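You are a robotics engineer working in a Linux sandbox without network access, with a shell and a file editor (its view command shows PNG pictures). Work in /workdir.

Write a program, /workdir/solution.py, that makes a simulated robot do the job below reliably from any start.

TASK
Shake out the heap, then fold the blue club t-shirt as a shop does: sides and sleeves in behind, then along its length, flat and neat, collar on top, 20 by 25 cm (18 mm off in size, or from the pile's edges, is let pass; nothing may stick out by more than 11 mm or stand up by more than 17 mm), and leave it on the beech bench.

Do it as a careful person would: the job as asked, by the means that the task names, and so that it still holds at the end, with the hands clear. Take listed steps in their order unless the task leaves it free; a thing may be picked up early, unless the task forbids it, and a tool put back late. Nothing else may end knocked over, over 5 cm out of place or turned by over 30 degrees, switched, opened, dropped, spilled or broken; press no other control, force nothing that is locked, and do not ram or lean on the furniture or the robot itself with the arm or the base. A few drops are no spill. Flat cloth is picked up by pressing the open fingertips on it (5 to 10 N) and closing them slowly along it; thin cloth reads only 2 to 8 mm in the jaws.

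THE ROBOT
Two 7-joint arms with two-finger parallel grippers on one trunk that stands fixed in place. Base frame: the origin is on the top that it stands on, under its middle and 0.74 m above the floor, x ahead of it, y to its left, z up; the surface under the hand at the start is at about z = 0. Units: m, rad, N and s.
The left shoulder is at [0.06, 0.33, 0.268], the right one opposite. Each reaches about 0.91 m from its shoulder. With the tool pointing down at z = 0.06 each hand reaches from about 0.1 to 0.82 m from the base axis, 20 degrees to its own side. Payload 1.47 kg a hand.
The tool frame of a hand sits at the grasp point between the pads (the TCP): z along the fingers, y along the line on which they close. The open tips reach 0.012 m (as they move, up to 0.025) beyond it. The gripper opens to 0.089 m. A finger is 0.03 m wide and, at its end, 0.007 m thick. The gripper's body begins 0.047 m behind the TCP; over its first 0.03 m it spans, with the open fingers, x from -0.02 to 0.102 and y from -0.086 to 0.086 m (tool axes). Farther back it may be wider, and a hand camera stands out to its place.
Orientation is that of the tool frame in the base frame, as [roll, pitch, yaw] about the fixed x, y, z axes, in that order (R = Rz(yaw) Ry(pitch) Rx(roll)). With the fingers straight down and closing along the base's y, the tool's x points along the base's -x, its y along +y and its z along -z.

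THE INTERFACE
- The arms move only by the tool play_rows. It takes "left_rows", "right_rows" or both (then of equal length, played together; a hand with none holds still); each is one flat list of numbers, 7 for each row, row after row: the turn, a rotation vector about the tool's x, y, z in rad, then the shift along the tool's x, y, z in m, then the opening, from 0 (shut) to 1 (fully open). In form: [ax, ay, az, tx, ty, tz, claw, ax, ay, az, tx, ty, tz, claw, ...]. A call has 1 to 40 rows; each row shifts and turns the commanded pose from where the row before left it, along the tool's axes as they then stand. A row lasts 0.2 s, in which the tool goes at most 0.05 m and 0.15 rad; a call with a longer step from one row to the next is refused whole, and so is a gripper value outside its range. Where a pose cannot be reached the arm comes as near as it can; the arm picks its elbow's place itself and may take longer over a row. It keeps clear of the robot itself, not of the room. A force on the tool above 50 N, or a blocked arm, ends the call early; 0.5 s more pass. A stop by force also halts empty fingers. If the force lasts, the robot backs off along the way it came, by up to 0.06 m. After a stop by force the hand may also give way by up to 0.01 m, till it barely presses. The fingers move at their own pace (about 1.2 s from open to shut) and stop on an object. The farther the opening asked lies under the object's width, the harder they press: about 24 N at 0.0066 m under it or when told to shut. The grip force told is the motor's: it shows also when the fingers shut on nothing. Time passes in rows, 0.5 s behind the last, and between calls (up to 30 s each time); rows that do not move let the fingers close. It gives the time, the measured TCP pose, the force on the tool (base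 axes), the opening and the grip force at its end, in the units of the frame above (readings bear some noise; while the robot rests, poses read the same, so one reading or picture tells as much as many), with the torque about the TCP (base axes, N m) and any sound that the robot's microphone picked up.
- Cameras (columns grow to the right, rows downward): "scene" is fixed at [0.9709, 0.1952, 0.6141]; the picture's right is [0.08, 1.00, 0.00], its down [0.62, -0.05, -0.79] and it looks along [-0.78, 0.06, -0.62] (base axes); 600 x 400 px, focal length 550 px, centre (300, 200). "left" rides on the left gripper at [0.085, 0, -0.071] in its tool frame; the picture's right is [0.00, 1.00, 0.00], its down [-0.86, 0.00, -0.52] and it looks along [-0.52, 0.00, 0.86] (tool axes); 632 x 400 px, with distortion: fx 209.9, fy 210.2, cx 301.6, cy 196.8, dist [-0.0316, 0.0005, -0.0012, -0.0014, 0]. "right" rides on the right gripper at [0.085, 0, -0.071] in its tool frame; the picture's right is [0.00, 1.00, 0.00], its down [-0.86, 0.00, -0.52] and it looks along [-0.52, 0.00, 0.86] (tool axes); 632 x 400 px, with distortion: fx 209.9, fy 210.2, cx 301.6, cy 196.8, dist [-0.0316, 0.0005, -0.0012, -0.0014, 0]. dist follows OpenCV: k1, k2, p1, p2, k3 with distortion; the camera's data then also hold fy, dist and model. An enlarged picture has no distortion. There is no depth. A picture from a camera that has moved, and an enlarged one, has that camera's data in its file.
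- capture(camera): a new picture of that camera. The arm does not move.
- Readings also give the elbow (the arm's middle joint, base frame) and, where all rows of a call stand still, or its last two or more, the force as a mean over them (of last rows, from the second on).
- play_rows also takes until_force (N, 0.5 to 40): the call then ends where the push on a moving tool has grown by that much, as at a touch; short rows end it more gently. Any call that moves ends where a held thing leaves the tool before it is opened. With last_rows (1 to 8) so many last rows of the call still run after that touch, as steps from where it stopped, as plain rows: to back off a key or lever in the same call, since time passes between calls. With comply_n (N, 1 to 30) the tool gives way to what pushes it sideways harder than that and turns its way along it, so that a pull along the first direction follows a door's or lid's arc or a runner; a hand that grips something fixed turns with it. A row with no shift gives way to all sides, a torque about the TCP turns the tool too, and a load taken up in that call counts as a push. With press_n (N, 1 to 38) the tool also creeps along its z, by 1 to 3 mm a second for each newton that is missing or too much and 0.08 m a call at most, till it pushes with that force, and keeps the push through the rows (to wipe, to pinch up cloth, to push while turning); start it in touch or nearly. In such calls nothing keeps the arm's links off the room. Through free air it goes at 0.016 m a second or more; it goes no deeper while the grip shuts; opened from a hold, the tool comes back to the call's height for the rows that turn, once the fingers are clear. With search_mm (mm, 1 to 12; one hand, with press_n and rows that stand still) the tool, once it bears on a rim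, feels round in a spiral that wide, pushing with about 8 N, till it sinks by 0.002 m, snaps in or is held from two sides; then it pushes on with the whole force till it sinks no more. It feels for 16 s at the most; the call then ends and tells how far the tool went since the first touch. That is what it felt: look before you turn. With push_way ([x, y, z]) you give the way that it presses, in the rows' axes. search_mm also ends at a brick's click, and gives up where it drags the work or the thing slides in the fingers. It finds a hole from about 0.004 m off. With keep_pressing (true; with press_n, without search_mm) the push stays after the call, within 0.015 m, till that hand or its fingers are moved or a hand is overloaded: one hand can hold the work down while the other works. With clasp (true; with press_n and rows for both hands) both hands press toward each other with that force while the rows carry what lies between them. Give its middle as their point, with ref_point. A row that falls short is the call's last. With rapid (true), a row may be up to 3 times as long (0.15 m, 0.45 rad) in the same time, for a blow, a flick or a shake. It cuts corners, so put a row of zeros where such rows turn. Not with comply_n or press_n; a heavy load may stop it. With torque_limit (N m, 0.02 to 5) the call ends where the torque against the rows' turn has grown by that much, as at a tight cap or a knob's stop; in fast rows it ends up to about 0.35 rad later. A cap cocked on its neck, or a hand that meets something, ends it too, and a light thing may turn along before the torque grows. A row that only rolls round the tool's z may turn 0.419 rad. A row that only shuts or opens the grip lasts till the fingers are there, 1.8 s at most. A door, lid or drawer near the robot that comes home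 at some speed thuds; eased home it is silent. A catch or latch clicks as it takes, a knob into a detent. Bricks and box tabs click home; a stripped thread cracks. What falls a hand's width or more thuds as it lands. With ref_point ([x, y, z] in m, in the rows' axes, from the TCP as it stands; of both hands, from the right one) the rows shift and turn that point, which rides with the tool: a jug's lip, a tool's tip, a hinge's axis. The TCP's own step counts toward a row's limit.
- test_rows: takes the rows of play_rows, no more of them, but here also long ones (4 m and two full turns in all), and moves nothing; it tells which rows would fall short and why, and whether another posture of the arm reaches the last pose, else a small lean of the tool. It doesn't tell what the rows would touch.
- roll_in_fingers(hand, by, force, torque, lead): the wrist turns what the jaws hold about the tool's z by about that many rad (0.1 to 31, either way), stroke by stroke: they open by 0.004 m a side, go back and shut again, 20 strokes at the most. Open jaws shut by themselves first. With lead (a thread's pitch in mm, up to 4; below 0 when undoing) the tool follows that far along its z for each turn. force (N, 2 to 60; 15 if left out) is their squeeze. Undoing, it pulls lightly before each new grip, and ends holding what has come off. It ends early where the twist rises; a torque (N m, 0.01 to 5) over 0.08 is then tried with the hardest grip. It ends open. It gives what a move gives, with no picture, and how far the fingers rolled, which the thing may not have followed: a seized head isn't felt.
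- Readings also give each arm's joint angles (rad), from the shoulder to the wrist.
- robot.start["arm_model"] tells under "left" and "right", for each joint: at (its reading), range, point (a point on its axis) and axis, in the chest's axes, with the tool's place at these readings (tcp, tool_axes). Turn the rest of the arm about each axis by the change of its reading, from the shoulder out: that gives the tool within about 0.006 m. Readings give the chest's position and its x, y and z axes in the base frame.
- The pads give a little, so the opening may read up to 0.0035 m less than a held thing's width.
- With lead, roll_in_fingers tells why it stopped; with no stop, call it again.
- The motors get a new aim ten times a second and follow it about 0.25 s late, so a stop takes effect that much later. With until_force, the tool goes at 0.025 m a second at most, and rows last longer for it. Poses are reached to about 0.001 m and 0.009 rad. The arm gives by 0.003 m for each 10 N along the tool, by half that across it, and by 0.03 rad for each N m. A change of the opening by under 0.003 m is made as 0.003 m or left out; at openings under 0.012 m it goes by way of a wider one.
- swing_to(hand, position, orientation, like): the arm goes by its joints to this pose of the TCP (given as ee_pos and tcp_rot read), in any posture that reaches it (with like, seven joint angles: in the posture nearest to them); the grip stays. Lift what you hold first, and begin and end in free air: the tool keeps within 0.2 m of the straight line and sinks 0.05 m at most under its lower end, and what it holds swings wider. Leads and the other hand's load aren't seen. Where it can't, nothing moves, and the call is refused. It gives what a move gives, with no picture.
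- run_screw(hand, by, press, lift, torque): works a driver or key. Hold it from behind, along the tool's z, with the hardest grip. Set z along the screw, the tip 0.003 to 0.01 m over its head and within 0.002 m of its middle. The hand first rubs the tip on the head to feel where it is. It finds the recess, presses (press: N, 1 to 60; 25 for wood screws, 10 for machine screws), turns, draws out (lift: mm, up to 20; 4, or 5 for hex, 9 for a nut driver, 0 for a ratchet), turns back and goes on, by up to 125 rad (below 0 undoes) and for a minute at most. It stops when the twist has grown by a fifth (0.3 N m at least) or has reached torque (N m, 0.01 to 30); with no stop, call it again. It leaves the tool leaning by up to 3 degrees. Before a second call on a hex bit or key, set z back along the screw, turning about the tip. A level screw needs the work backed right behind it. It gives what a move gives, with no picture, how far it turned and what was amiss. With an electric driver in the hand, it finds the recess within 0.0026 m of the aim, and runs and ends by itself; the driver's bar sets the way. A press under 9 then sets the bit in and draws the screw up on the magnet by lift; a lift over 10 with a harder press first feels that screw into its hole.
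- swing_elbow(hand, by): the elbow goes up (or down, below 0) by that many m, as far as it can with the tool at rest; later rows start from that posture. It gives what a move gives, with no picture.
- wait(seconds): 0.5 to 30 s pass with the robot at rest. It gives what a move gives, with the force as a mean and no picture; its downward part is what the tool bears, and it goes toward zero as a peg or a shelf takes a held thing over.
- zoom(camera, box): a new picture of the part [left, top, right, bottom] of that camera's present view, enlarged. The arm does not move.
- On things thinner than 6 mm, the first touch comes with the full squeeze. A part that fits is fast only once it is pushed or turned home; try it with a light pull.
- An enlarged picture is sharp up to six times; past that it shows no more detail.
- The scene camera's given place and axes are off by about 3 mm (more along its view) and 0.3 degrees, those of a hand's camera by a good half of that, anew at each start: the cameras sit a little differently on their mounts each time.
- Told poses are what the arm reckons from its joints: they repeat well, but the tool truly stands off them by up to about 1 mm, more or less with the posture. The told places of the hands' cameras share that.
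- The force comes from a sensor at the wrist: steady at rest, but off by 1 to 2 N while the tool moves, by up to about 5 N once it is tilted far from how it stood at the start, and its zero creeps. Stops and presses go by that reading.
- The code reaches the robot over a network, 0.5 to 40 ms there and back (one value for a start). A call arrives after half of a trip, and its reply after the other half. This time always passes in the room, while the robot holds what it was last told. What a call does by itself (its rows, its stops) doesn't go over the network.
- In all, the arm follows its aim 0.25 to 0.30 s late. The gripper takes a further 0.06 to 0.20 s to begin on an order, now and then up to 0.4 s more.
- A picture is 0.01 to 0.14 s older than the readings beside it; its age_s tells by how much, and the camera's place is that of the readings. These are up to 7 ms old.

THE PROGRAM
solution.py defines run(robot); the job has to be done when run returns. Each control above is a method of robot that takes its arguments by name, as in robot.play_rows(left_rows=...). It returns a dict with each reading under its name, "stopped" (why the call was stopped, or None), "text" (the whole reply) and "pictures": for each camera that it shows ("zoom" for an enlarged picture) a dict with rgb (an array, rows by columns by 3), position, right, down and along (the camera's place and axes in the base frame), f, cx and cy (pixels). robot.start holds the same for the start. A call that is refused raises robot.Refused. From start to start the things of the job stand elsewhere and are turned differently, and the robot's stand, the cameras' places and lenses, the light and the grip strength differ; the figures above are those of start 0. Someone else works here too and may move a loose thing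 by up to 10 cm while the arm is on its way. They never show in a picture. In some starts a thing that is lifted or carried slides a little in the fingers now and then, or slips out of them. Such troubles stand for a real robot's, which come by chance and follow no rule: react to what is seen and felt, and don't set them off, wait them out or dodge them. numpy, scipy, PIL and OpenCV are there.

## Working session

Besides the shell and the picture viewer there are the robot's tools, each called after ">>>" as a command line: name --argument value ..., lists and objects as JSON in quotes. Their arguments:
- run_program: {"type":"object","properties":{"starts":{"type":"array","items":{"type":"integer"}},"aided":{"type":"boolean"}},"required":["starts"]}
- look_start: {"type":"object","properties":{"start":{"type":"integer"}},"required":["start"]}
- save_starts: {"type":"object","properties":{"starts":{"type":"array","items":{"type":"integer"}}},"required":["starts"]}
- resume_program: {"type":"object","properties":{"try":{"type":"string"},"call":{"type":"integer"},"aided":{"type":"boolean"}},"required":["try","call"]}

Start 0 reads:
clock: 0.0
left_ee_pos: [0.4035, 0.4933, 0.2733]
left_tcp_rot: [3.141, -0.002, 3.142]
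left_force: [0.0, 0.0, 0.0]
left_ft_torque: [0.0, 0.0, 0.0]
left_finger_gap: 0.0889
left_grasp_force: 0.0
left_joint angles: [-0.572, -0.328, 0.112, 2.239, 0.038, 1.23, 2.663]
left_elbow: [0.025, 0.301, 0.5619]
right_ee_pos: [0.4626, 0.0119, 0.2851]
right_tcp_rot: [-3.142, 0.0, -3.141]
right_force: [0.0, 0.0, 0.0]
right_ft_torque: [0.0, 0.0, 0.0]
right_finger_gap: 0.0889
right_grasp_force: 0.0
right_joint angles: [0.534, 0.173, 0.188, 1.669, -0.033, 1.302, -2.414]
right_elbow: [0.142, -0.27, 0.5479]
chest position: [0.0001, 0.0, 0.268]
chest axes: [[1.0, -0.0002, 0.0], [0.0002, 1.0, 0.0], [0.0, 0.0, 1.0]]
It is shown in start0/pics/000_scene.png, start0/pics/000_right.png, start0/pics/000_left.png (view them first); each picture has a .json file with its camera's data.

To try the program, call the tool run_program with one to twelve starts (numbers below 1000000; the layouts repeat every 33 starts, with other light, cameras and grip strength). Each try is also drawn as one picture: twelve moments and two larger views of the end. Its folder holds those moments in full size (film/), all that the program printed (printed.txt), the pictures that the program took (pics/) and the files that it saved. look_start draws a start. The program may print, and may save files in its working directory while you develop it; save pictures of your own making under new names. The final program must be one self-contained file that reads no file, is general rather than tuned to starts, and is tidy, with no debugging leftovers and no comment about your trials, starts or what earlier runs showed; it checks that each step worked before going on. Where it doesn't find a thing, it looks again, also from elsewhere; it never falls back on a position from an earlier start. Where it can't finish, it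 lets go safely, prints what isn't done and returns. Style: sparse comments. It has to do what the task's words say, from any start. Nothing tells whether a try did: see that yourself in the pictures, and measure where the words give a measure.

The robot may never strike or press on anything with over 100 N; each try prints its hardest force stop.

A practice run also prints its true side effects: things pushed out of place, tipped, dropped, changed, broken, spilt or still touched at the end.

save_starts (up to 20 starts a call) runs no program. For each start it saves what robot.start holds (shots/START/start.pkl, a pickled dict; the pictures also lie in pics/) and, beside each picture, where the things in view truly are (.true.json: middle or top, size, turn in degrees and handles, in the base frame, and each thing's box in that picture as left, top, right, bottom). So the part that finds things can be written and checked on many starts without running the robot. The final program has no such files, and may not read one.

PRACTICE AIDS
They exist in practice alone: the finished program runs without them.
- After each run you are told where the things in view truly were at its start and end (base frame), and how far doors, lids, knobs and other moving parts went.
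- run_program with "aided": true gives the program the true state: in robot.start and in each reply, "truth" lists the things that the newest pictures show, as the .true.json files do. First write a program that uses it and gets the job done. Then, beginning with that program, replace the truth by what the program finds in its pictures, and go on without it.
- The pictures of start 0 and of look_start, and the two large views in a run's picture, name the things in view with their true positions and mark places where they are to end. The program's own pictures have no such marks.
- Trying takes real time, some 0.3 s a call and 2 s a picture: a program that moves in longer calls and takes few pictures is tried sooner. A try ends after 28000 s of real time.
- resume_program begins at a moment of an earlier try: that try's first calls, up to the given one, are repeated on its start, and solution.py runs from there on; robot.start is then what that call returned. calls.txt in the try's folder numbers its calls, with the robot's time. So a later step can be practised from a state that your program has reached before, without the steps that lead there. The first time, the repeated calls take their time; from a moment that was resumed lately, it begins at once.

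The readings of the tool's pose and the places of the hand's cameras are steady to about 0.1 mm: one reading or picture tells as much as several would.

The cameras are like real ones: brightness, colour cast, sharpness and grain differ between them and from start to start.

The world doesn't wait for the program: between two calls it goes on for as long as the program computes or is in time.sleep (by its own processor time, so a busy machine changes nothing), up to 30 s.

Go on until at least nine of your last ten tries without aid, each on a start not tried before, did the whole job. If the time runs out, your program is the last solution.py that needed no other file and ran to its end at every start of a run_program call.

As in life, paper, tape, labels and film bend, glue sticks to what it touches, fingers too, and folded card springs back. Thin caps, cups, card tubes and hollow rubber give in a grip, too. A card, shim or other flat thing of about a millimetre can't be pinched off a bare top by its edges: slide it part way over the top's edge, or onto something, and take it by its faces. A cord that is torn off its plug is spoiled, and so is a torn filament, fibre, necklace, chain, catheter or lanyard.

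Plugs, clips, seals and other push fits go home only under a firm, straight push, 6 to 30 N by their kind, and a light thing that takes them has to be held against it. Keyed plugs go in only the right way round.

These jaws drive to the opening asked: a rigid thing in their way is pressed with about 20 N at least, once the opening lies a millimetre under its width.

```bash
cd /workdir; ls -laR . | head -50; cat start0/pics/*.json; nproc; free -g; python3 --version; pip list 2>/dev/null
```

```text
.:
total 16
drwxr-xr-x  4 agent agent 4096 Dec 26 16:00 .
drwxr-xr-x 22 root  root  4096 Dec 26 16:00 ..
drwxr-xr-x  2 agent agent 4096 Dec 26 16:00 pics
drwxr-xr-x  3 agent agent 4096 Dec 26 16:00 start0

./pics:
total 8
drwxr-xr-x 2 agent agent 4096 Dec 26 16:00 .
drwxr-xr-x 4 agent agent 4096 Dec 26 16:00 ..

./start0:
total 12
drwxr-xr-x 3 agent agent 4096 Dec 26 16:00 .
drwxr-xr-x 4 agent agent 4096 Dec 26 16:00 ..
drwxr-xr-x 2 agent agent 4096 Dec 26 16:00 pics

./start0/pics:
total 972
drwxr-xr-x 2 agent agent   4096 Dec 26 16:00 .
drwxr-xr-x 3 agent agent   4096 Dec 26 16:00 ..
-rw-r--r-- 1 agent agent    275 Jan  1  1970 000_left.json
-rw-r--r-- 1 agent agent 276094 Jan  1  1970 000_left.png
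-rw-r--r-- 1 agent agent    274 Jan  1  1970 000_right.json
-rw-r--r-- 1 agent agent 315712 Jan  1  1970 000_right.png
-rw-r--r-- 1 agent agent    196 Jan  1  1970 000_scene.json
-rw-r--r-- 1 agent agent 373589 Jan  1  1970 000_scene.png
{"position": [0.3186, 0.4937, 0.3435], "right": [0.0011, 1.0, 0.0008], "down": [0.8577, -0.0014, 0.5142], "along": [0.5142, 0.0002, -0.8577], "f": 209.9, "cx": 301.6, "cy": 196.8, "fy": 210.2, "dist": [-0.0316, 0.0005, -0.0012, -0.0014, 0], "model": "radial", "age_s": 0.098}{"position": [0.378, 0.0114, 0.3544], "right": [0.0017, 1.0, 0.0014], "down": [0.8565, -0.0022, 0.5161], "along": [0.5161, 0.0003, -0.8565], "f": 209.9, "cx": 301.6, "cy": 196.8, "fy": 210.2, "dist": [-0.0316, 0.0005, -0.0012, -0.0014, 0], "model": "radial", "age_s": 0.094}{"position": [0.9709, 0.1952, 0.6141], "right": [0.0771, 0.997, 0.0], "down": [0.6167, -0.0477, -0.7858], "along": [-0.7834, 0.0606, -0.6185], "f": 549.5, "cx": 300.0, "cy": 200.0, "age_s": 0.074}2
               total        used        free      shared  buff/cache   available
Mem:               3           0           3           0           0           3
Swap:              0           0           0
Python 3.13.15
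```

View /workdir/start0/pics/000_scene.png

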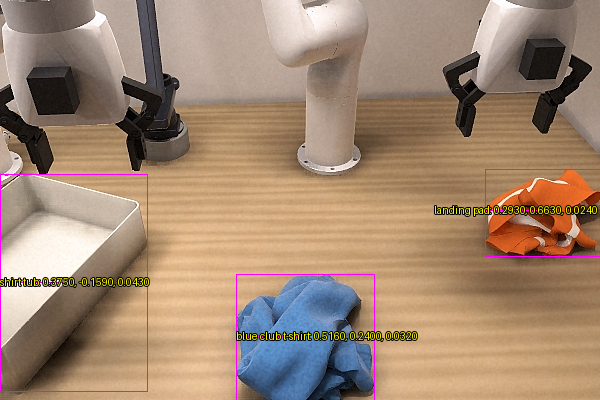

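View /workdir/start0/pics/000_right.png

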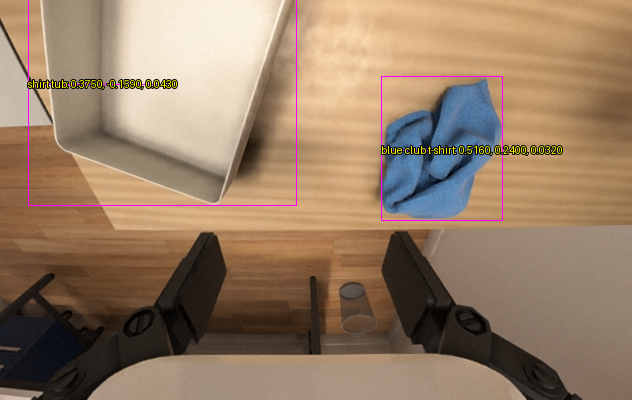

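View /workdir/start0/pics/000_left.png

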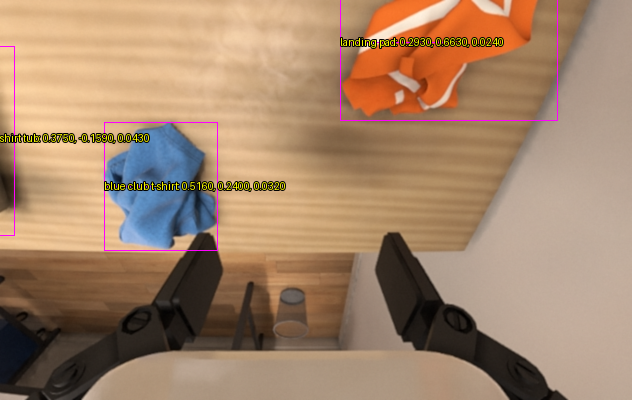

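>>> save_starts --starts '[0,1,2,3,4,5,6,7,8,9,10,11,12,13,14,15,16,17,18,19]'

```text
shots/0: start.pkl, pics/000_scene.true.json, pics/000_right.true.json, pics/000_left.true.json
shots/1: start.pkl, pics/000_scene.true.json, pics/000_right.true.json, pics/000_left.true.json
shots/2: start.pkl, pics/000_scene.true.json, pics/000_right.true.json, pics/000_left.true.json
shots/3: start.pkl, pics/000_scene.true.json, pics/000_right.true.json, pics/000_left.true.json
shots/4: start.pkl, pics/000_scene.true.json, pics/000_right.true.json, pics/000_left.true.json
shots/5: start.pkl, pics/000_scene.true.json, pics/000_right.true.json, pics/000_left.true.json
shots/6: start.pkl, pics/000_scene.true.json, pics/000_right.true.json, pics/000_left.true.json
shots/7: start.pkl, pics/000_scene.true.json, pics/000_right.true.json, pics/000_left.true.json
shots/8: start.pkl, pics/000_scene.true.json, pics/000_right.true.json, pics/000_left.true.json
shots/9: start.pkl, pics/000_scene.true.json, pics/000_right.true.json, pics/000_left.true.json
shots/10: start.pkl, pics/000_scene.true.json, pics/000_right.true.json, pics/000_left.true.json
shots/11: start.pkl, pics/000_scene.true.json, pics/000_right.true.json, pics/000_left.true.json
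shots/12: start.pkl, pics/000_scene.true.json, pics/000_right.true.json, pics/000_left.true.json
shots/13: start.pkl, pics/000_scene.true.json, pics/000_right.true.json, pics/000_left.true.json
shots/14: start.pkl, pics/000_scene.true.json, pics/000_right.true.json, pics/000_left.true.json
shots/15: start.pkl, pics/000_scene.true.json, pics/000_right.true.json, pics/000_left.true.json
shots/16: start.pkl, pics/000_scene.true.json, pics/000_right.true.json, pics/000_left.true.json
shots/17: start.pkl, pics/000_scene.true.json, pics/000_right.true.json, pics/000_left.true.json
shots/18: start.pkl, pics/000_scene.true.json, pics/000_right.true.json, pics/000_left.true.json
shots/19: start.pkl, pics/000_scene.true.json, pics/000_right.true.json, pics/000_left.true.json
```

>>> look_start --start 1

```text
clock: 0.0
left_ee_pos: [0.4627, -0.0242, 0.2461]
left_tcp_rot: [3.142, 0.002, -3.142]
left_force: [0.0, 0.0, 0.0]
left_ft_torque: [0.0, 0.0, 0.0]
left_finger_gap: 0.089
left_grasp_force: 0.0
left_joint angles: [0.531, 0.215, 0.211, 1.728, -0.049, 1.203, -2.386]
left_elbow: [0.1509, 0.264, 0.543]
right_ee_pos: [0.2954, -0.4522, 0.2564]
right_tcp_rot: [-3.141, -0.002, 3.14]
right_force: [0.0, 0.0, 0.0]
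right_ft_torque: [0.0, 0.0, 0.0]
right_finger_gap: 0.089
right_grasp_force: 0.0
right_joint angles: [-0.911, -0.799, 0.33, 2.578, 0.241, 1.342, 2.41]
right_elbow: [-0.0338, -0.1809, 0.5079]
chest position: [0.0001, 0.0001, 0.2679]
chest axes: [[1.0, 0.0, 0.0], [0.0, 1.0, 0.0], [0.0, 0.0, 1.0]]
pictures: runs/002_start1/pics/000_scene.png, runs/002_start1/pics/000_right.png, runs/002_start1/pics/000_left.png
```

View /workdir/pics/m.png

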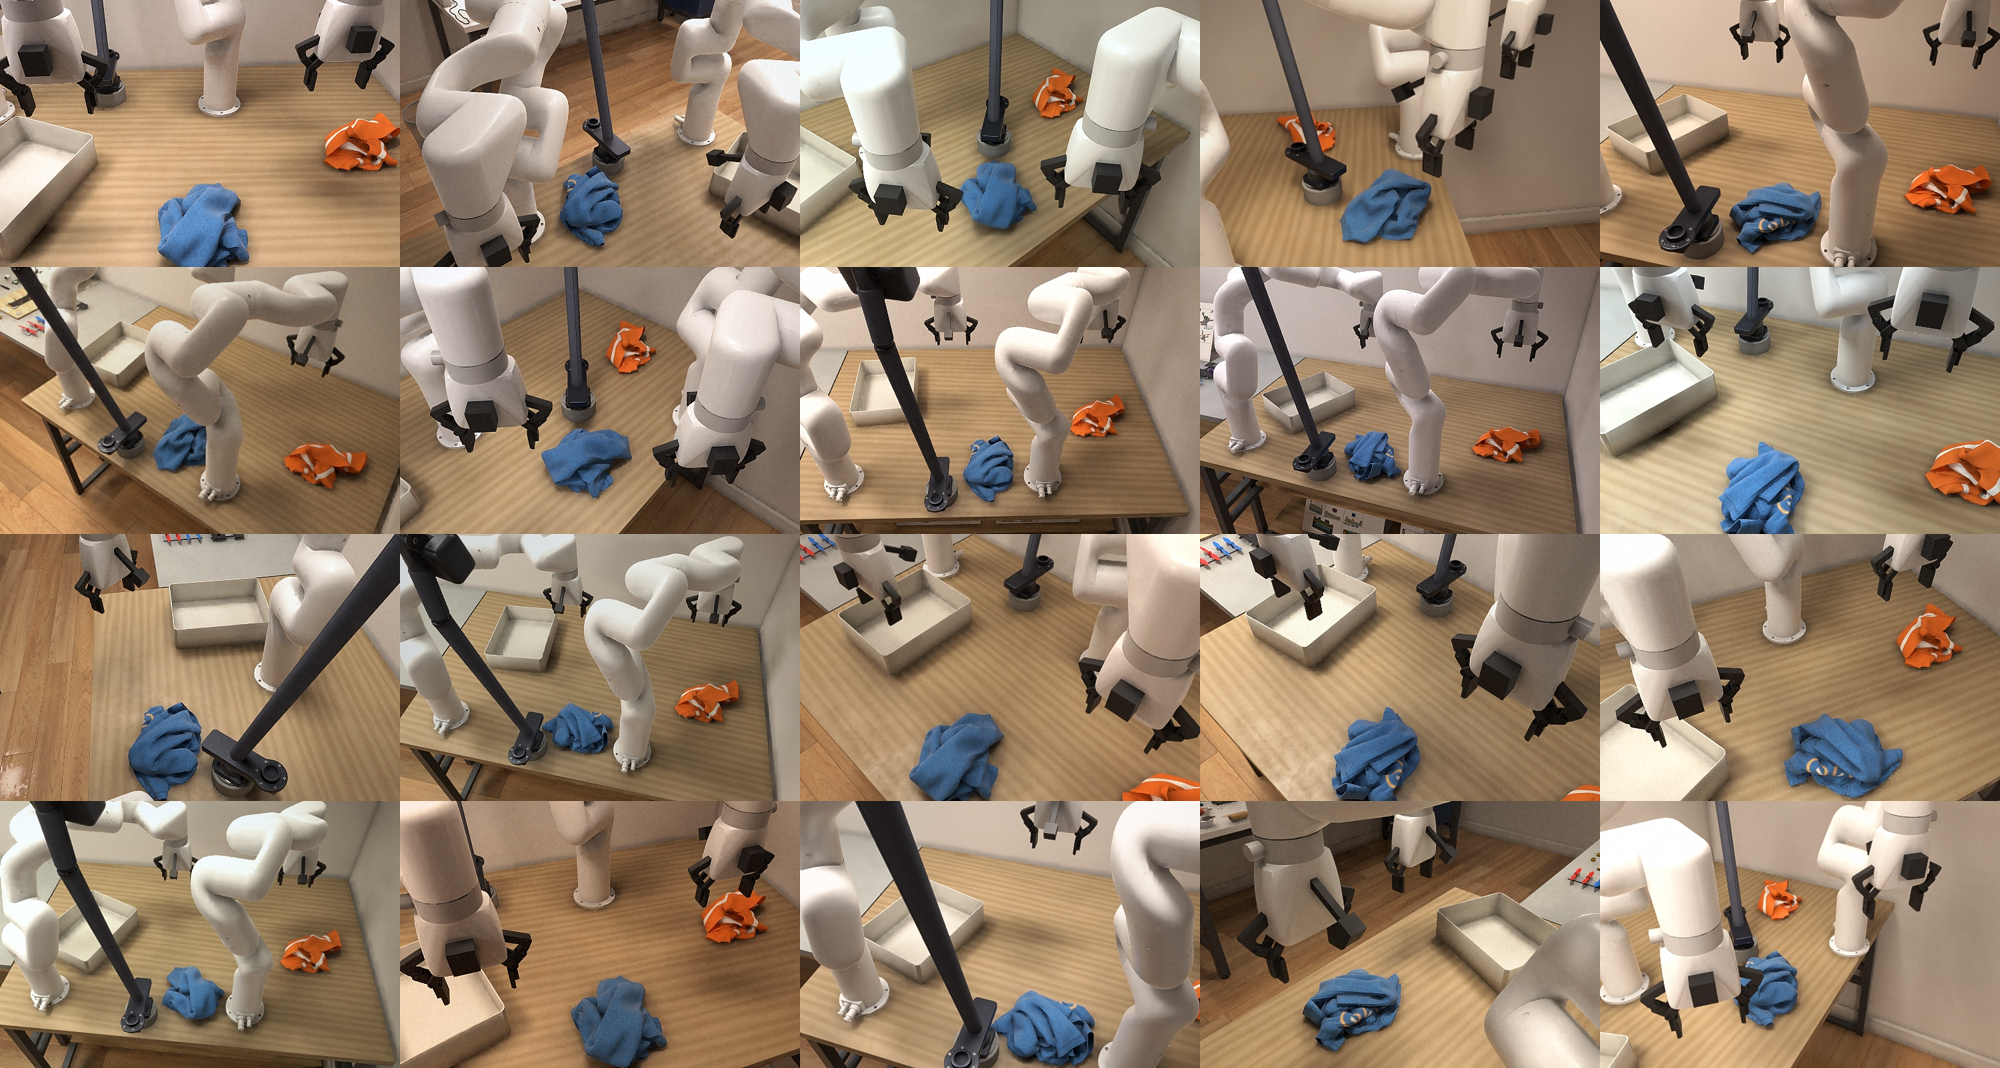

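>>> save_starts --starts '[20,21,22,23,24,25,26,27,28,29,30,31,32,33,34,35,36]'

```text
shots/20: start.pkl, pics/000_scene.true.json, pics/000_right.true.json, pics/000_left.true.json
shots/21: start.pkl, pics/000_scene.true.json, pics/000_right.true.json, pics/000_left.true.json
shots/22: start.pkl, pics/000_scene.true.json, pics/000_right.true.json, pics/000_left.true.json
shots/23: start.pkl, pics/000_scene.true.json, pics/000_right.true.json, pics/000_left.true.json
shots/24: start.pkl, pics/000_scene.true.json, pics/000_right.true.json, pics/000_left.true.json
shots/25: start.pkl, pics/000_scene.true.json, pics/000_right.true.json, pics/000_left.true.json
shots/26: start.pkl, pics/000_scene.true.json, pics/000_right.true.json, pics/000_left.true.json
shots/27: start.pkl, pics/000_scene.true.json, pics/000_right.true.json, pics/000_left.true.json
shots/28: start.pkl, pics/000_scene.true.json, pics/000_right.true.json, pics/000_left.true.json
shots/29: start.pkl, pics/000_scene.true.json, pics/000_right.true.json, pics/000_left.true.json
shots/30: start.pkl, pics/000_scene.true.json, pics/000_right.true.json, pics/000_left.true.json
shots/31: start.pkl, pics/000_scene.true.json, pics/000_right.true.json, pics/000_left.true.json
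shots/32: start.pkl, pics/000_scene.true.json, pics/000_right.true.json, pics/000_left.true.json
shots/33: start.pkl, pics/000_scene.true.json, pics/000_right.true.json, pics/000_left.true.json
shots/34: start.pkl, pics/000_scene.true.json, pics/000_right.true.json, pics/000_left.true.json
shots/35: start.pkl, pics/000_scene.true.json, pics/000_right.true.json, pics/000_left.true.json
shots/36: start.pkl, pics/000_scene.true.json, pics/000_right.true.json, pics/000_left.true.json
```

```bash
cd /workdir; python3 -c "
import importlib
for m in ['matplotlib','sklearn','skimage','torch','numba','mujoco','jax','cffi','shapely']:
    try: importlib.import_module(m); print(m,'ok')
    except Exception as e: print(m,'no')
"
cat > lay.py <<'E'
import json,pickle,numpy as np,glob
for i in range(37):
    th={}
    for f in glob.glob(f'shots/{i}/pics/*.true.json'):
        for t in json.load(open(f))['things']: th[t['name']]=t
    d=pickle.load(open(f'shots/{i}/start.pkl','rb'))
    s=d['pictures']['scene']
    print(i,'bench',th['beech bench']['top'],th['beech bench']['size'],th['beech bench']['yaw'],'shirt',th['blue club t-shirt']['centre'],'|',[(k,v.get('centre',v.get('top')),v.get('yaw')) for k,v in th.items() if k not in('beech bench','blue club t-shirt')],'cam',np.round(s['position'],2),s['f'],s['rgb'].shape, d['pictures']['left']['f'],d['pictures']['left']['rgb'].shape)
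E
python3 lay.py
```

```text
matplotlib no
sklearn no
skimage no
torch no
numba no
mujoco ok
jax no
cffi no
shapely no
0 bench [0.248, 0.235, 0.0] [1.28, 0.85] -90.0 shirt [0.516, 0.24, 0.032] | [('landing pad', [0.293, 0.663, 0.024], None), ('shirt tub', [0.375, -0.159, 0.043], -25.0)] cam [0.97 0.2  0.61] 549.5 (400, 600, 3) 209.9 (400, 632, 3)
1 bench [0.352, -0.135, 0.0] [1.28, 0.85] 90.0 shirt [0.108, -0.142, 0.03] | [('landing pad', [0.307, -0.563, 0.024], None), ('shirt tub', [0.368, 0.315, 0.043], -163.0)] cam [ 0.66 -0.5   0.81] 549.5 (400, 600, 3) 209.9 (400, 632, 3)
2 bench [0.009, -0.153, 0.0] [1.28, 0.85] -45.0 shirt [0.197, 0.035, 0.032] | [] cam [0.79 0.12 0.76] 549.5 (400, 600, 3) 209.9 (400, 632, 3)
3 bench [0.009, -0.153, 0.0] [1.28, 0.85] -45.0 shirt [0.18, 0.05, 0.032] | [] cam [ 0.63 -0.48  0.6 ] 549.5 (400, 600, 3) 209.9 (400, 632, 3)
4 bench [0.352, -0.135, 0.0] [1.28, 0.85] 90.0 shirt [0.109, -0.144, 0.03] | [('landing pad', [0.308, -0.563, 0.024], None), ('shirt tub', [0.368, 0.285, 0.043], 155.0)] cam [-0.52 -0.35  0.66] 549.5 (400, 600, 3) 209.9 (400, 632, 3)
5 bench [0.352, -0.135, 0.0] [1.28, 0.85] 90.0 shirt [0.121, -0.145, 0.032] | [('landing pad', [0.307, -0.563, 0.024], None)] cam [-0.49 -0.64  1.01] 549.5 (400, 600, 3) 209.9 (400, 632, 3)Traceback (most recent call last):
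  File "/workdir/lay.py", line 8, in <module>
    print(i,'bench',th['beech bench']['top'],th['beech bench']['size'],th['beech bench']['yaw'],'shirt',th['blue club t-shirt']['centre'],'|',[(k,v.get('centre',v.get('top')),v.get('yaw')) for k,v in th.items() if k not in('beech bench','blue club t-shirt')],'cam',np.round(s['position'],2),s['f'],s['rgb'].shape, d['pictures']['left']['f'],d['pictures']['left']['rgb'].shape)
                    ~~^^^^^^^^^^^^^^^
KeyError: 'beech bench'
```

```bash
cd /workdir; python3 -c "import mujoco; print(mujoco.__version__)"
cat > lay.py <<'E'
import json,pickle,numpy as np,glob
for i in range(37):
    th={}
    for f in glob.glob(f'shots/{i}/pics/*.true.json'):
        for t in json.load(open(f))['things']: th[t['name']]=t
    d=pickle.load(open(f'shots/{i}/start.pkl','rb'))
    s=d['pictures']['scene']
    b=th.get('beech bench',{})
    print(i,'bench',b.get('top'),b.get('yaw'),'shirt',th['blue club t-shirt']['centre'],'|',[(k[:9],v.get('centre',v.get('top'))[:2],v.get('yaw')) for k,v in th.items() if k not in('beech bench','blue club t-shirt')],'cam',np.round(s['position'],2),s['f'], d['pictures']['left']['f'],np.round(d['left_ee_pos'],2),np.round(d['right_ee_pos'],2),d['chest position'],d['arm_model']['left']['point'][0])
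E
python3 lay.py
```

```text
3.10.0
0 bench [0.248, 0.235, 0.0] -90.0 shirt [0.516, 0.24, 0.032] | [('landing p', [0.293, 0.663], None), ('shirt tub', [0.375, -0.159], -25.0)] cam [0.97 0.2  0.61] 549.5 209.9 [0.4  0.49 0.27] [0.46 0.01 0.29] [0.0001, 0.0, 0.268] [0.06, 0.33, 0.0]
1 bench [0.352, -0.135, 0.0] 90.0 shirt [0.108, -0.142, 0.03] | [('landing p', [0.307, -0.563], None), ('shirt tub', [0.368, 0.315], -163.0)] cam [ 0.66 -0.5   0.81] 549.5 209.9 [ 0.46 -0.02  0.25] [ 0.3  -0.45  0.26] [0.0001, 0.0001, 0.2679] [0.06, 0.33, 0.0]
2 bench [0.009, -0.153, 0.0] -45.0 shirt [0.197, 0.035, 0.032] | [] cam [0.79 0.12 0.76] 549.5 209.9 [0.41 0.22 0.3 ] [ 0.46 -0.06  0.27] [-0.0002, -0.0001, 0.268] [0.06, 0.33, 0.0]
3 bench [0.009, -0.153, 0.0] -45.0 shirt [0.18, 0.05, 0.032] | [] cam [ 0.63 -0.48  0.6 ] 549.5 209.9 [0.35 0.3  0.34] [ 0.39 -0.04  0.3 ] [0.0, -0.0001, 0.2682] [0.06, 0.33, 0.0]
4 bench [0.352, -0.135, 0.0] 90.0 shirt [0.109, -0.144, 0.03] | [('landing p', [0.308, -0.563], None), ('shirt tub', [0.368, 0.285], 155.0)] cam [-0.52 -0.35  0.66] 549.5 209.9 [ 0.39 -0.03  0.31] [ 0.4  -0.52  0.34] [0.0002, 0.0001, 0.268] [0.06, 0.33, 0.0]
5 bench [0.352, -0.135, 0.0] 90.0 shirt [0.121, -0.145, 0.032] | [('landing p', [0.307, -0.563], None)] cam [-0.49 -0.64  1.01] 549.5 209.9 [ 0.46 -0.06  0.26] [ 0.38 -0.42  0.32] [0.0, 0.0, 0.2681] [0.06, 0.33, 0.0]
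6 bench None None shirt [0.19, 0.015, 0.032] | [] cam [0.75 0.02 0.79] 549.5 209.9 [0.42 0.2  0.27] [ 0.37 -0.12  0.34] [-0.0001, -0.0001, 0.2681] [0.06, 0.33, 0.0]
7 bench [0.352, -0.135, 0.0] 90.0 shirt [0.098, -0.151, 0.03] | [('landing p', [0.308, -0.563], None), ('shirt tub', [0.454, 0.258], -174.0)] cam [-0.63 -0.17  1.05] 549.5 209.9 [ 0.39 -0.04  0.33] [ 0.38 -0.51  0.34] [-0.0, -0.0001, 0.2678] [0.06, 0.33, 0.0]
8 bench [0.352, -0.135, 0.0] 90.0 shirt [0.101, -0.138, 0.03] | [('landing p', [0.308, -0.563], None), ('shirt tub', [0.325, 0.221], 152.0)] cam [-0.78 -0.52  0.82] 549.5 209.9 [ 0.46 -0.02  0.26] [ 0.36 -0.55  0.34] [-0.0002, -0.0, 0.2682] [0.06, 0.33, 0.0]
9 bench [0.248, 0.235, 0.0] -90.0 shirt [0.496, 0.238, 0.03] | [('shirt tub', [0.331, -0.162], -26.0), ('landing p', [0.293, 0.663], None)] cam [0.87 0.45 0.68] 549.5 209.9 [0.37 0.47 0.34] [0.39 0.04 0.28] [-0.0001, -0.0001, 0.2678] [0.06, 0.33, 0.0]
10 bench None None shirt [0.172, 0.031, 0.03] | [] cam [-0.15  0.35  0.79] 549.5 209.9 [0.37 0.28 0.31] [ 0.38 -0.08  0.3 ] [0.0001, 0.0, 0.268] [0.06, 0.33, 0.0]
11 bench [0.352, -0.135, 0.0] 90.0 shirt [0.096, -0.142, 0.03] | [('landing p', [0.308, -0.563], None), ('shirt tub', [0.459, 0.196], -174.0)] cam [-0.55 -0.36  1.11] 549.5 209.9 [ 0.39 -0.04  0.29] [ 0.42 -0.51  0.31] [-0.0002, 0.0, 0.2679] [0.06, 0.33, 0.0]
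12 bench [0.248, 0.235, 0.0] -90.0 shirt [0.516, 0.251, 0.032] | [('shirt tub', [0.324, -0.165], -1.0), ('landing p', [0.293, 0.663], None)] cam [0.72 0.57 0.76] 549.5 209.9 [0.4 0.5 0.3] [ 0.46 -0.02  0.26] [-0.0, 0.0, 0.268] [0.06, 0.33, 0.0]
13 bench [0.248, 0.235, 0.0] -90.0 shirt [0.498, 0.238, 0.03] | [('shirt tub', [0.297, -0.211], 8.0), ('landing p', [0.293, 0.663], None)] cam [0.74 0.53 0.73] 549.5 209.9 [0.45 0.43 0.34] [0.46 0.01 0.3 ] [0.0002, 0.0001, 0.2679] [0.06, 0.33, 0.0]
14 bench [0.248, 0.235, 0.0] -90.0 shirt [0.495, 0.251, 0.03] | [('shirt tub', [0.352, -0.127], 27.0), ('landing p', [0.293, 0.663], None)] cam [ 0.82 -0.01  0.68] 549.5 209.9 [0.38 0.44 0.3 ] [ 0.46 -0.    0.24] [0.0, 0.0, 0.268] [0.06, 0.33, 0.0]
15 bench [0.352, -0.135, 0.0] 90.0 shirt [0.087, -0.157, 0.032] | [('landing p', [0.307, -0.563], None), ('shirt tub', [0.314, 0.257], 156.0)] cam [-0.58 -0.24  1.05] 549.5 209.9 [ 0.46 -0.06  0.21] [ 0.41 -0.47  0.26] [0.0001, 0.0001, 0.2679] [0.06, 0.33, 0.0]
16 bench [0.248, 0.235, 0.0] -90.0 shirt [0.516, 0.239, 0.032] | [('shirt tub', [0.353, -0.127], 17.0), ('landing p', [0.293, 0.663], None)] cam [0.92 0.07 0.67] 549.5 209.9 [0.45 0.47 0.25] [0.54 0.01 0.25] [0.0, -0.0001, 0.2679] [0.06, 0.33, 0.0]
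17 bench [0.352, -0.135, 0.0] 90.0 shirt [0.096, -0.143, 0.03] | [('landing p', [0.308, -0.563], None)] cam [-0.38 -0.17  0.78] 549.5 209.9 [ 0.39 -0.07  0.33] [ 0.44 -0.47  0.31] [-0.0, 0.0, 0.268] [0.06, 0.33, 0.0]
18 bench [0.248, 0.235, 0.0] -90.0 shirt [0.503, 0.241, 0.03] | [('shirt tub', [0.371, -0.168], -22.0), ('landing p', [0.293, 0.663], None)] cam [0.04 0.61 0.6 ] 549.5 209.9 [0.41 0.39 0.29] [0.52 0.03 0.24] [0.0, 0.0002, 0.268] [0.06, 0.33, 0.0]
19 bench None None shirt [0.184, 0.035, 0.03] | [('shirt tub', [0.358, -0.465], 63.0)] cam [ 0.91 -0.1   0.69] 549.5 209.9 [0.39 0.25 0.34] [ 0.49 -0.11  0.26] [0.0001, 0.0001, 0.2681] [0.06, 0.33, 0.0]
20 bench [0.248, 0.235, 0.0] -90.0 shirt [0.495, 0.251, 0.03] | [('shirt tub', [0.379, -0.221], -22.0), ('landing p', [0.293, 0.663], None)] cam [0.96 0.45 0.55] 549.5 209.9 [0.4  0.44 0.34] [ 0.46 -0.    0.24] [-0.0002, 0.0, 0.268] [0.06, 0.33, 0.0]
21 bench [0.248, 0.235, 0.0] -90.0 shirt [0.491, 0.246, 0.03] | [('shirt tub', [0.383, -0.173], 29.0), ('landing p', [0.293, 0.663], None)] cam [0.73 0.42 0.76] 549.5 209.9 [0.35 0.42 0.34] [0.39 0.04 0.29] [0.0002, 0.0002, 0.2679] [0.06, 0.33, 0.0]
22 bench [0.352, -0.135, 0.0] 90.0 shirt [0.101, -0.152, 0.03] | [('landing p', [0.307, -0.563], None), ('shirt tub', [0.458, 0.317], -154.0)] cam [-0.51 -0.2   0.6 ] 549.5 209.9 [ 0.46 -0.01  0.24] [ 0.36 -0.46  0.33] [-0.0, 0.0003, 0.2679] [0.06, 0.33, 0.0]
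23 bench [0.009, -0.153, 0.0] -45.0 shirt [0.175, 0.012, 0.032] | [] cam [ 0.82 -0.08  0.69] 549.5 209.9 [0.42 0.2  0.28] [ 0.38 -0.11  0.32] [-0.0, 0.0, 0.268] [0.06, 0.33, 0.0]
24 bench [0.352, -0.135, 0.0] 90.0 shirt [0.099, -0.139, 0.03] | [('landing p', [0.307, -0.563], None), ('shirt tub', [0.384, 0.267], 150.0)] cam [-0.33 -0.14  0.82] 549.5 209.9 [ 0.46 -0.01  0.3 ] [ 0.41 -0.5   0.28] [0.0, -0.0001, 0.268] [0.06, 0.33, 0.0]
25 bench [0.009, -0.153, 0.0] -45.0 shirt [0.18, 0.037, 0.03] | [] cam [ 0.44 -0.5   0.71] 549.5 209.9 [0.41 0.22 0.33] [ 0.39 -0.06  0.34] [0.0, -0.0, 0.2681] [0.06, 0.33, 0.0]
26 bench [0.009, -0.153, 0.0] -45.0 shirt [0.173, 0.034, 0.03] | [] cam [0.82 0.3  0.61] 549.5 209.9 [0.41 0.22 0.3 ] [ 0.39 -0.05  0.3 ] [-0.0, 0.0001, 0.2679] [0.06, 0.33, 0.0]
27 bench [0.352, -0.135, 0.0] 90.0 shirt [0.096, -0.148, 0.03] | [('landing p', [0.307, -0.563], None), ('shirt tub', [0.354, 0.263], 174.0)] cam [-0.37 -0.08  0.79] 549.5 209.9 [ 0.39 -0.05  0.29] [ 0.42 -0.45  0.34] [-0.0001, -0.0001, 0.2682] [0.06, 0.33, 0.0]
28 bench [0.248, 0.235, 0.0] -90.0 shirt [0.479, 0.242, 0.032] | [('shirt tub', [0.392, -0.108], 8.0), ('landing p', [0.293, 0.663], None)] cam [0.92 0.   0.65] 549.5 209.9 [0.37 0.52 0.34] [0.46 0.   0.33] [0.0001, 0.0001, 0.268] [0.06, 0.33, 0.0]
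29 bench [0.352, -0.135, 0.0] 90.0 shirt [0.121, -0.147, 0.032] | [('landing p', [0.307, -0.563], None), ('shirt tub', [0.427, 0.195], 174.0)] cam [-0.45 -0.39  0.72] 533.2 209.9 [ 0.46 -0.03  0.3 ] [ 0.4  -0.53  0.26] [-0.0001, -0.0, 0.268] [0.06, 0.33, 0.0]
30 bench [0.352, -0.135, 0.0] 90.0 shirt [0.096, -0.142, 0.03] | [('landing p', [0.307, -0.563], None)] cam [-0.38 -0.12  0.77] 549.5 209.9 [ 0.38 -0.08  0.33] [ 0.39 -0.44  0.32] [-0.0001, -0.0, 0.268] [0.06, 0.33, 0.0]
31 bench [0.352, -0.135, 0.0] 90.0 shirt [0.083, -0.143, 0.032] | [('landing p', [0.308, -0.563], None), ('shirt tub', [0.324, 0.215], -174.0)] cam [0.6  0.35 0.64] 549.5 209.9 [ 0.39 -0.05  0.34] [ 0.4  -0.5   0.34] [-0.0001, 0.0, 0.2679] [0.06, 0.33, 0.0]
32 bench [0.009, -0.153, 0.0] -45.0 shirt [0.173, 0.028, 0.03] | [] cam [ 0.55 -0.57  0.57] 549.5 209.9 [0.41 0.21 0.32] [ 0.38 -0.09  0.32] [0.0001, 0.0, 0.2682] [0.06, 0.33, 0.0]
33 bench [0.248, 0.235, 0.0] -90.0 shirt [0.516, 0.24, 0.032] | [('shirt tub', [0.375, -0.159], -25.0), ('landing p', [0.293, 0.663], None)] cam [0.9  0.52 0.61] 549.5 209.9 [0.43 0.48 0.25] [0.46 0.01 0.28] [-0.0001, -0.0, 0.268] [0.06, 0.33, 0.0]
34 bench [0.352, -0.135, 0.0] 90.0 shirt [0.108, -0.142, 0.03] | [('landing p', [0.308, -0.563], None), ('shirt tub', [0.368, 0.315], -163.0)] cam [-0.48 -0.49  0.63] 509.4 209.9 [ 0.46 -0.06  0.23] [ 0.36 -0.53  0.32] [0.0, 0.0, 0.268] [0.06, 0.33, 0.0]
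35 bench None None shirt [0.197, 0.035, 0.032] | [] cam [0.73 0.05 0.8 ] 549.5 209.9 [0.4  0.22 0.28] [ 0.38 -0.09  0.32] [0.0, 0.0, 0.268] [0.06, 0.33, 0.0]
36 bench None None shirt [0.18, 0.05, 0.032] | [] cam [-0.17  0.4   0.74] 549.5 209.9 [0.36 0.29 0.31] [ 0.46 -0.04  0.25] [-0.0001, 0.0002, 0.2681] [0.06, 0.33, 0.0]
```

```bash
mkdir -p /workdir/src && cd /workdir && cat > src/lib0.py <<'E'
import time, pickle
import numpy as np
import cv2
from scipy.spatial.transform import Rotation as Rot

HANDS = ("left", "right")
DOWN = np.diag([-1.0, 1.0, -1.0])


def unit(v):
    v = np.asarray(v, float)
    return v / (np.linalg.norm(v) + 1e-12)


def rot(axis, a):
    return Rot.from_rotvec(unit(axis) * a).as_matrix()


def down(yaw=0.0, pitch=0.0):
    """Fingers down; pitch > 0 swings the fingertips toward the heading yaw."""
    return rot([0, 0, 1], yaw) @ rot([0, 1, 0], -pitch) @ DOWN


class Bot:
    def __init__(self, robot):
        self.r = robot
        self.last = robot.start
        self.claw = {h: min(1.0, robot.start[h + "_finger_gap"] / 0.089) for h in HANDS}
        self.log = []

    def take(self, reply):
        if "left_ee_pos" in reply:
            self.last = reply
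        return reply

    def pos(self, h):
        return np.array(self.last[h + "_ee_pos"], float)

    def ori(self, h):
        return Rot.from_euler("xyz", self.last[h + "_tcp_rot"]).as_matrix()

    def gap(self, h):
        return self.last[h + "_finger_gap"]

    def force(self, h):
        return np.array(self.last[h + "_force"], float)

    def play(self, paths, **kw):
        """paths: hand -> list of (position, rotation, claw), one for each row."""
        rows = {}
        for h, path in paths.items():
            p, R = self.pos(h), self.ori(h)
            out = []
            for q, S, c in path:
                out.append(list(Rot.from_matrix(R.T @ S).as_rotvec()) + list(R.T @ (q - p)) + [c])
                p, R = q, S
                self.claw[h] = c
            rows[h] = np.array(out, float)
        n = len(next(iter(rows.values())))
        for i in range(0, n, 40):
            args = {h + "_rows": rows[h][i:i + 40].ravel().tolist() for h in rows}
            reply = self.take(self.r.play_rows(**args, **kw))
            if reply["stopped"]:
                print("stopped:", reply["stopped"])
                break
        return reply

    def move(self, step=0.04, turn=0.12, rows=1, **goals):
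        kw = {k: goals.pop(k) for k in list(goals) if k not in HANDS}
        n = rows
        legs = {}
        for h, g in goals.items():
            p0, R0 = self.pos(h), self.ori(h)
            p1 = p0 if g[0] is None else np.array(g[0], float)
            R1 = R0 if len(g) < 2 or g[1] is None else g[1]
            c1 = self.claw[h] if len(g) < 3 else g[2]
            w = Rot.from_matrix(R0.T @ R1).as_rotvec()
            n = max(n, int(np.ceil(np.linalg.norm(p1 - p0) / step)), int(np.ceil(np.linalg.norm(w) / turn)))
            legs[h] = p0, R0, p1, w, self.claw[h], c1
        paths = {h: [(p0 + (p1 - p0) * t, R0 @ Rot.from_rotvec(w * t).as_matrix(), c0 + (c1 - c0) * t)
                     for t in np.arange(1, n + 1) / n] for h, (p0, R0, p1, w, c0, c1) in legs.items()}
        return self.play(paths, **kw)

    def look(self, cam):
        return self.take(self.r.capture(camera=cam))["pictures"][cam]

    def shirt(self):
        for t in self.last.get("truth", []) if isinstance(self.last.get("truth"), list) else self.last["truth"]["things"]:
            if "shirt" in t["name"] and "tub" not in t["name"]:
                return t
E
cat > src/e1.py <<'E'

def run(robot):
    b = Bot(robot)
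    t0 = time.time()
    def say(s):
        print(f"[{time.time()-t0:.1f}s real, clock {b.last['clock']}]", s, np.round(b.pos('left'),3), np.round(b.pos('right'),3), b.gap('left'), b.gap('right'), b.force('left'), b.force('right'))
    print(robot.start["truth"])
    c = np.array(b.shirt()["centre"])
    r = b.move(left=([c[0], c[1], 0.15], down(), 1.0), right=([0.35,-0.2,0.35], down()))
    print(r.keys(), r["pictures"].keys(), r["text"])
    say("over")
    r = b.move(left=([c[0], c[1], 0.03], down(), 1.0), step=0.02, until_force=5)
    print(r["text"])
    say("down")
    b.move(left=(None, None, 0.0), rows=8)
    say("shut")
    b.move(left=([0.35, 0.2, 0.60], down()))
    say("up")
    print(b.look("scene").keys())
    print(b.shirt())
    r = b.move(right=([0.35,-0.2,0.30], down(np.pi/2, 0.9)))
    print(r["text"])
    say("look")
    p = b.look("right")
    print(b.shirt())
    z = robot.zoom(camera="right", box=[166, 0, 466, 400])
    print({k:(v if k!='rgb' else v.shape) for k,v in z["pictures"]["zoom"].items()}, z["text"])
    say("zoom")
    r = robot.wait(seconds=2)
    say("wait")
    b.look("scene")
    say("end")
E
cat src/lib0.py src/e1.py > solution.py
```

```text
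(no output)
```

>>> run_program --starts '[0]' --aided true

```text
start 0: the program ran to its end; ended at 23 s after 10 calls; force stops 0; side effects: club tee is still touched; picture: runs/004_start0/film.png
truly, at the start (base frame, m): beech bench top [0.248, 0.235, 0.0], turned -90.0 degrees; blue club t-shirt middle [0.516, 0.24, 0.032], its own corners (two of the hem, then the upper outer ends) [[0.579, 0.253, 0.002], [0.505, 0.238, 0.001], [0.408, 0.292, 0.001], [0.54, 0.32, 0.001]], the middle of its top edge [0.433, 0.324, 0.003], 18% lying open; landing pad middle [0.293, 0.663, 0.024], its own corners [[0.285, 0.669, 0.001], [0.367, 0.575, 0.01], [0.304, 0.612, 0.09], [0.189, 0.777, 0.001]], 19% lying open; shirt tub middle [0.375, -0.159, 0.043], turned -25.0 degrees
truly, at the end (base frame, m): beech bench top [0.248, 0.235, 0.0], turned -90.0 degrees; blue club t-shirt middle [0.349, 0.192, 0.578], its own corners (two of the hem, then the upper outer ends) [[0.41, 0.196, 0.545], [0.339, 0.191, 0.562], [0.266, 0.205, 0.501], [0.377, 0.223, 0.516]], the middle of its top edge [0.294, 0.247, 0.516], 11% lying open; shirt tub middle [0.375, -0.159, 0.043], turned -25.0 degrees
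1 -0.1 -1.3] [0.4 0.1 0.4]
dict_keys(['position', 'right', 'down', 'along', 'f', 'cx', 'cy', 'age_s', 'rgb'])
{'name': 'blue club t-shirt', 'centre': [0.349, 0.192, 0.578], 'corners': [[0.451, 0.175, 0.585], [0.413, 0.254, 0.545], [0.244, 0.213, 0.514], [0.236, 0.174, 0.549]], 'top_z': 0.644, 'own_corners': [[0.41, 0.196, 0.545], [0.339, 0.191, 0.562], [0.266, 0.204, 0.5], [0.376, 0.222, 0.516]], 'lies_open': 0.11, 'neck': [0.293, 0.246, 0.516]}
clock: 20.0
left_ee_pos: [0.3507, 0.1938, 0.5952]
left_tcp_rot: [3.133, -0.004, -3.14]
left_force: [0.2, -0.1, -0.9]
left_ft_torque: [-0.01, 0.02, -0.06]
left_finger_gap: 0.0198
left_grasp_force: 20.3
left_joint angles: [-1.649, -0.557, 0.906, 0.855, 0.756, 2.506, 2.971]
left_elbow: [0.111, 0.206, 0.534]
right_ee_pos: [0.3495, -0.1979, 0.3121]
right_tcp_rot: [2.969, 0.719, -2.016]
right_force: [0.2, 0.2, 0.4]
right_ft_torque: [-0.06, 0.03, 0.02]
right_finger_gap: 0.0889
right_grasp_force: 0.0
right_joint angles: [1.82, -2.021, -0.768, 2.557, -1.023, 1.646, -3.053]
right_elbow: [0.1639, -0.5929, 0.174]
right hand out of reach, approached as far as the arm can: row 13 (row 13: joint 2, 7 at its end (1 is at the shoulder); short by 0.004 m and 0.122 rad)
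right joints allow a turn about the tool's z of: [6.283, 0.0]
chest position: [0.0001, 0.0, 0.268]
chest axes: [[1.0, 0.0001, 0.0], [-0.0001, 1.0, 0.0], [0.0, 0.0, 1.0]]
[170.0s real, clock 20.0] look [0.351 0.194 0.595] [ 0.35  -0.198  0.312] 0.0198 0.0889 [ 0.2 -0.1 -0.9] [0.2 0.2 0.4]
{'name': 'blue club t-shirt', 'centre': [0.35, 0.192, 0.578], 'corners': [[0.451, 0.176, 0.586], [0.413, 0.255, 0.546], [0.243, 0.215, 0.514], [0.236, 0.175, 0.549]], 'top_z': 0.644, 'own_corners': [[0.41, 0.196, 0.545], [0.339, 0.191, 0.562], [0.266, 0.205, 0.501], [0.377, 0.223, 0.516]], 'lies_open': 0.11, 'neck': [0.294, 0.247, 0.516]}
{'position': array([ 0.3135, -0.3028,  0.3075]), 'right': array([-0.9375,  0.3221,  0.1315]), 'down': array([0.2152, 0.2398, 0.9466]), 'along': array([ 0.2734,  0.9159, -0.2941]), 'f': 196.5, 'cx': 300.3, 'cy': 193.4, 'age_s': 0.074, 'rgb': (396, 632, 3)} 0.94 times; it has an f, cx and cy of its own
[173.3s real, clock 20.0] zoom [0.351 0.194 0.595] [ 0.35  -0.198  0.312] 0.0198 0.0889 [ 0.2 -0.1 -0.9] [0.2 0.2 0.4]
[209.7s real, clock 20.0] wait [0.351 0.194 0.595] [ 0.35  -0.198  0.312] 0.0198 0.0889 [ 0.2 -0.1 -0.9] [0.2 0.2 0.4]
[211.6s real, clock 20.0] end [0.351 0.194 0.595] [ 0.35  -0.198  0.312] 0.0198 0.0889 [ 0.2 -0.1 -0.9] [0.2 0.2 0.4]
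```

```bash
cd /workdir/runs/004_start0; ls -R .; grep real printed.txt; cat calls.txt | cut -c1-200; head -c 3000 printed.txt | tail -c 2000
```

```text
.:
calls.txt
film
film.png
pics
printed.txt
solution.py

./film:
00_0s.png
01_9s.png
02_9s.png
03_17s.png
04_17s.png
05_17s.png
06_17s.png
07_23s.png
08_23s.png
09_23s.png
10_23s.png
11_23s.png

./pics:
000_left.json
000_left.png
000_right.json
000_right.png
000_scene.json
000_scene.png
007_scene.json
007_scene.png
009_right.json
009_right.png
010_zoom.json
010_zoom.png
013_scene.json
013_scene.png
[2.2s real, clock 3.0] over [0.516 0.241 0.15 ] [ 0.35  -0.2    0.349] 0.0889 0.0889 [ 0.  -0.1 -0.1] [0.3 0.1 0.2]
[25.3s real, clock 9.1] down [0.516 0.239 0.031] [ 0.35  -0.2    0.349] 0.0889 0.0889 [0.1 0.3 1. ] [0.3 0.2 0.3]
[67.8s real, clock 13.3] shut [0.518 0.238 0.036] [ 0.35  -0.2    0.349] 0.0209 0.0889 [-0.6 -1.5 10.5] [0.5 0.1 0.3]
[118.9s real, clock 16.8] up [0.35  0.194 0.595] [ 0.35  -0.2    0.349] 0.0198 0.0889 [-0.1 -0.1 -1.3] [0.4 0.1 0.4]
[170.0s real, clock 20.0] look [0.351 0.194 0.595] [ 0.35  -0.198  0.312] 0.0198 0.0889 [ 0.2 -0.1 -0.9] [0.2 0.2 0.4]
[173.3s real, clock 20.0] zoom [0.351 0.194 0.595] [ 0.35  -0.198  0.312] 0.0198 0.0889 [ 0.2 -0.1 -0.9] [0.2 0.2 0.4]
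[209.7s real, clock 20.0] wait [0.351 0.194 0.595] [ 0.35  -0.198  0.312] 0.0198 0.0889 [ 0.2 -0.1 -0.9] [0.2 0.2 0.4]
[211.6s real, clock 20.0] end [0.351 0.194 0.595] [ 0.35  -0.198  0.312] 0.0198 0.0889 [ 0.2 -0.1 -0.9] [0.2 0.2 0.4]
1 3.0 s play_rows
2 9.1 s play_rows
3 13.3 s play_rows
4 16.8 s play_rows
5 16.9 s capture
6 20.0 s play_rows
7 20.0 s capture
8 20.0 s zoom
9 22.5 s wait
10 22.5 s capture
grasp_force', 'left_joint angles', 'left_elbow', 'right_ee_pos', 'right_tcp_rot', 'right_force', 'right_ft_torque', 'right_finger_gap', 'right_grasp_force', 'right_joint angles', 'right_elbow', "left joints allow a turn about the tool's z of", "right joints allow a turn about the tool's z of", 'chest position', 'chest axes', 'truth', 'pictures']) dict_keys([]) clock: 3.0
left_ee_pos: [0.5159, 0.2409, 0.1497]
left_tcp_rot: [3.141, 0.0, 3.142]
left_force: [0.0, -0.1, -0.1]
left_ft_torque: [0.01, -0.01, 0.0]
left_finger_gap: 0.0889
left_grasp_force: 0.0
left_joint angles: [-1.635, -0.38, 1.751, 2.164, 0.464, 0.96, 2.991]
left_elbow: [0.119, 0.216, 0.5368]
right_ee_pos: [0.3495, -0.2004, 0.3494]
right_tcp_rot: [-3.142, 0.0, -3.141]
right_force: [0.3, 0.1, 0.2]
right_ft_torque: [-0.02, 0.05, 0.0]
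right_finger_gap: 0.0889
right_grasp_force: 0.2
right_joint angles: [0.408, -0.543, 0.009, 2.192, 0.005, 1.492, -2.724]
right_elbow: [-0.038, -0.3721, 0.546]
left joints allow a turn about the tool's z of: [6.283, -0.349]
right joints allow a turn about the tool's z of: [6.283, -1.745]
chest position: [0.0001, 0.0, 0.268]
chest axes: [[1.0, 0.0, 0.0], [0.0, 1.0, 0.0], [0.0, 0.0, 1.0]]
[2.2s real, clock 3.0] over [0.516 0.241 0.15 ] [ 0.35  -0.2    0.349] 0.0889 0.0889 [ 0.  -0.1 -0.1] [0.3 0.1 0.2]
clock: 9.1
left_ee_pos: [0.5162, 0.2389, 0.031]
left_tcp_rot: [-3.14, 0.0, 3.142]
left_force: [0.1, 0.3, 1.0]
left_ft_torque: [-0.03, -0.03, -0.01]
left_finger_gap: 0.0889
left_grasp_force: 0.2
left_joint angles: [-1.895, -0.656, 2.079, 2.204, 0.857, 0.785, 2.744]
left_elbow: [0.1671, 0.156, 0.485]
right_ee_pos: [0.3495, -0.2004, 0.3494]
right_tcp_rot: [-3.142, 0.0, -3.141]
right_force: [0.3, 0.2, 0.3]
right_ft_torque: [-0.02, 0.05, 0.0]
right_finger_gap: 0.0889
right_grasp_force: 0.2
right_joint angles: [0.408, -0.543, 0.009, 2.192, 0.005, 1.492, -2.724]
right_elbow: [-0.038, -0.3721, 0.546]
left joints allow a turn about the tool's z of: [6.283, -0.349]
chest position: [0.0001, 0.0,
```

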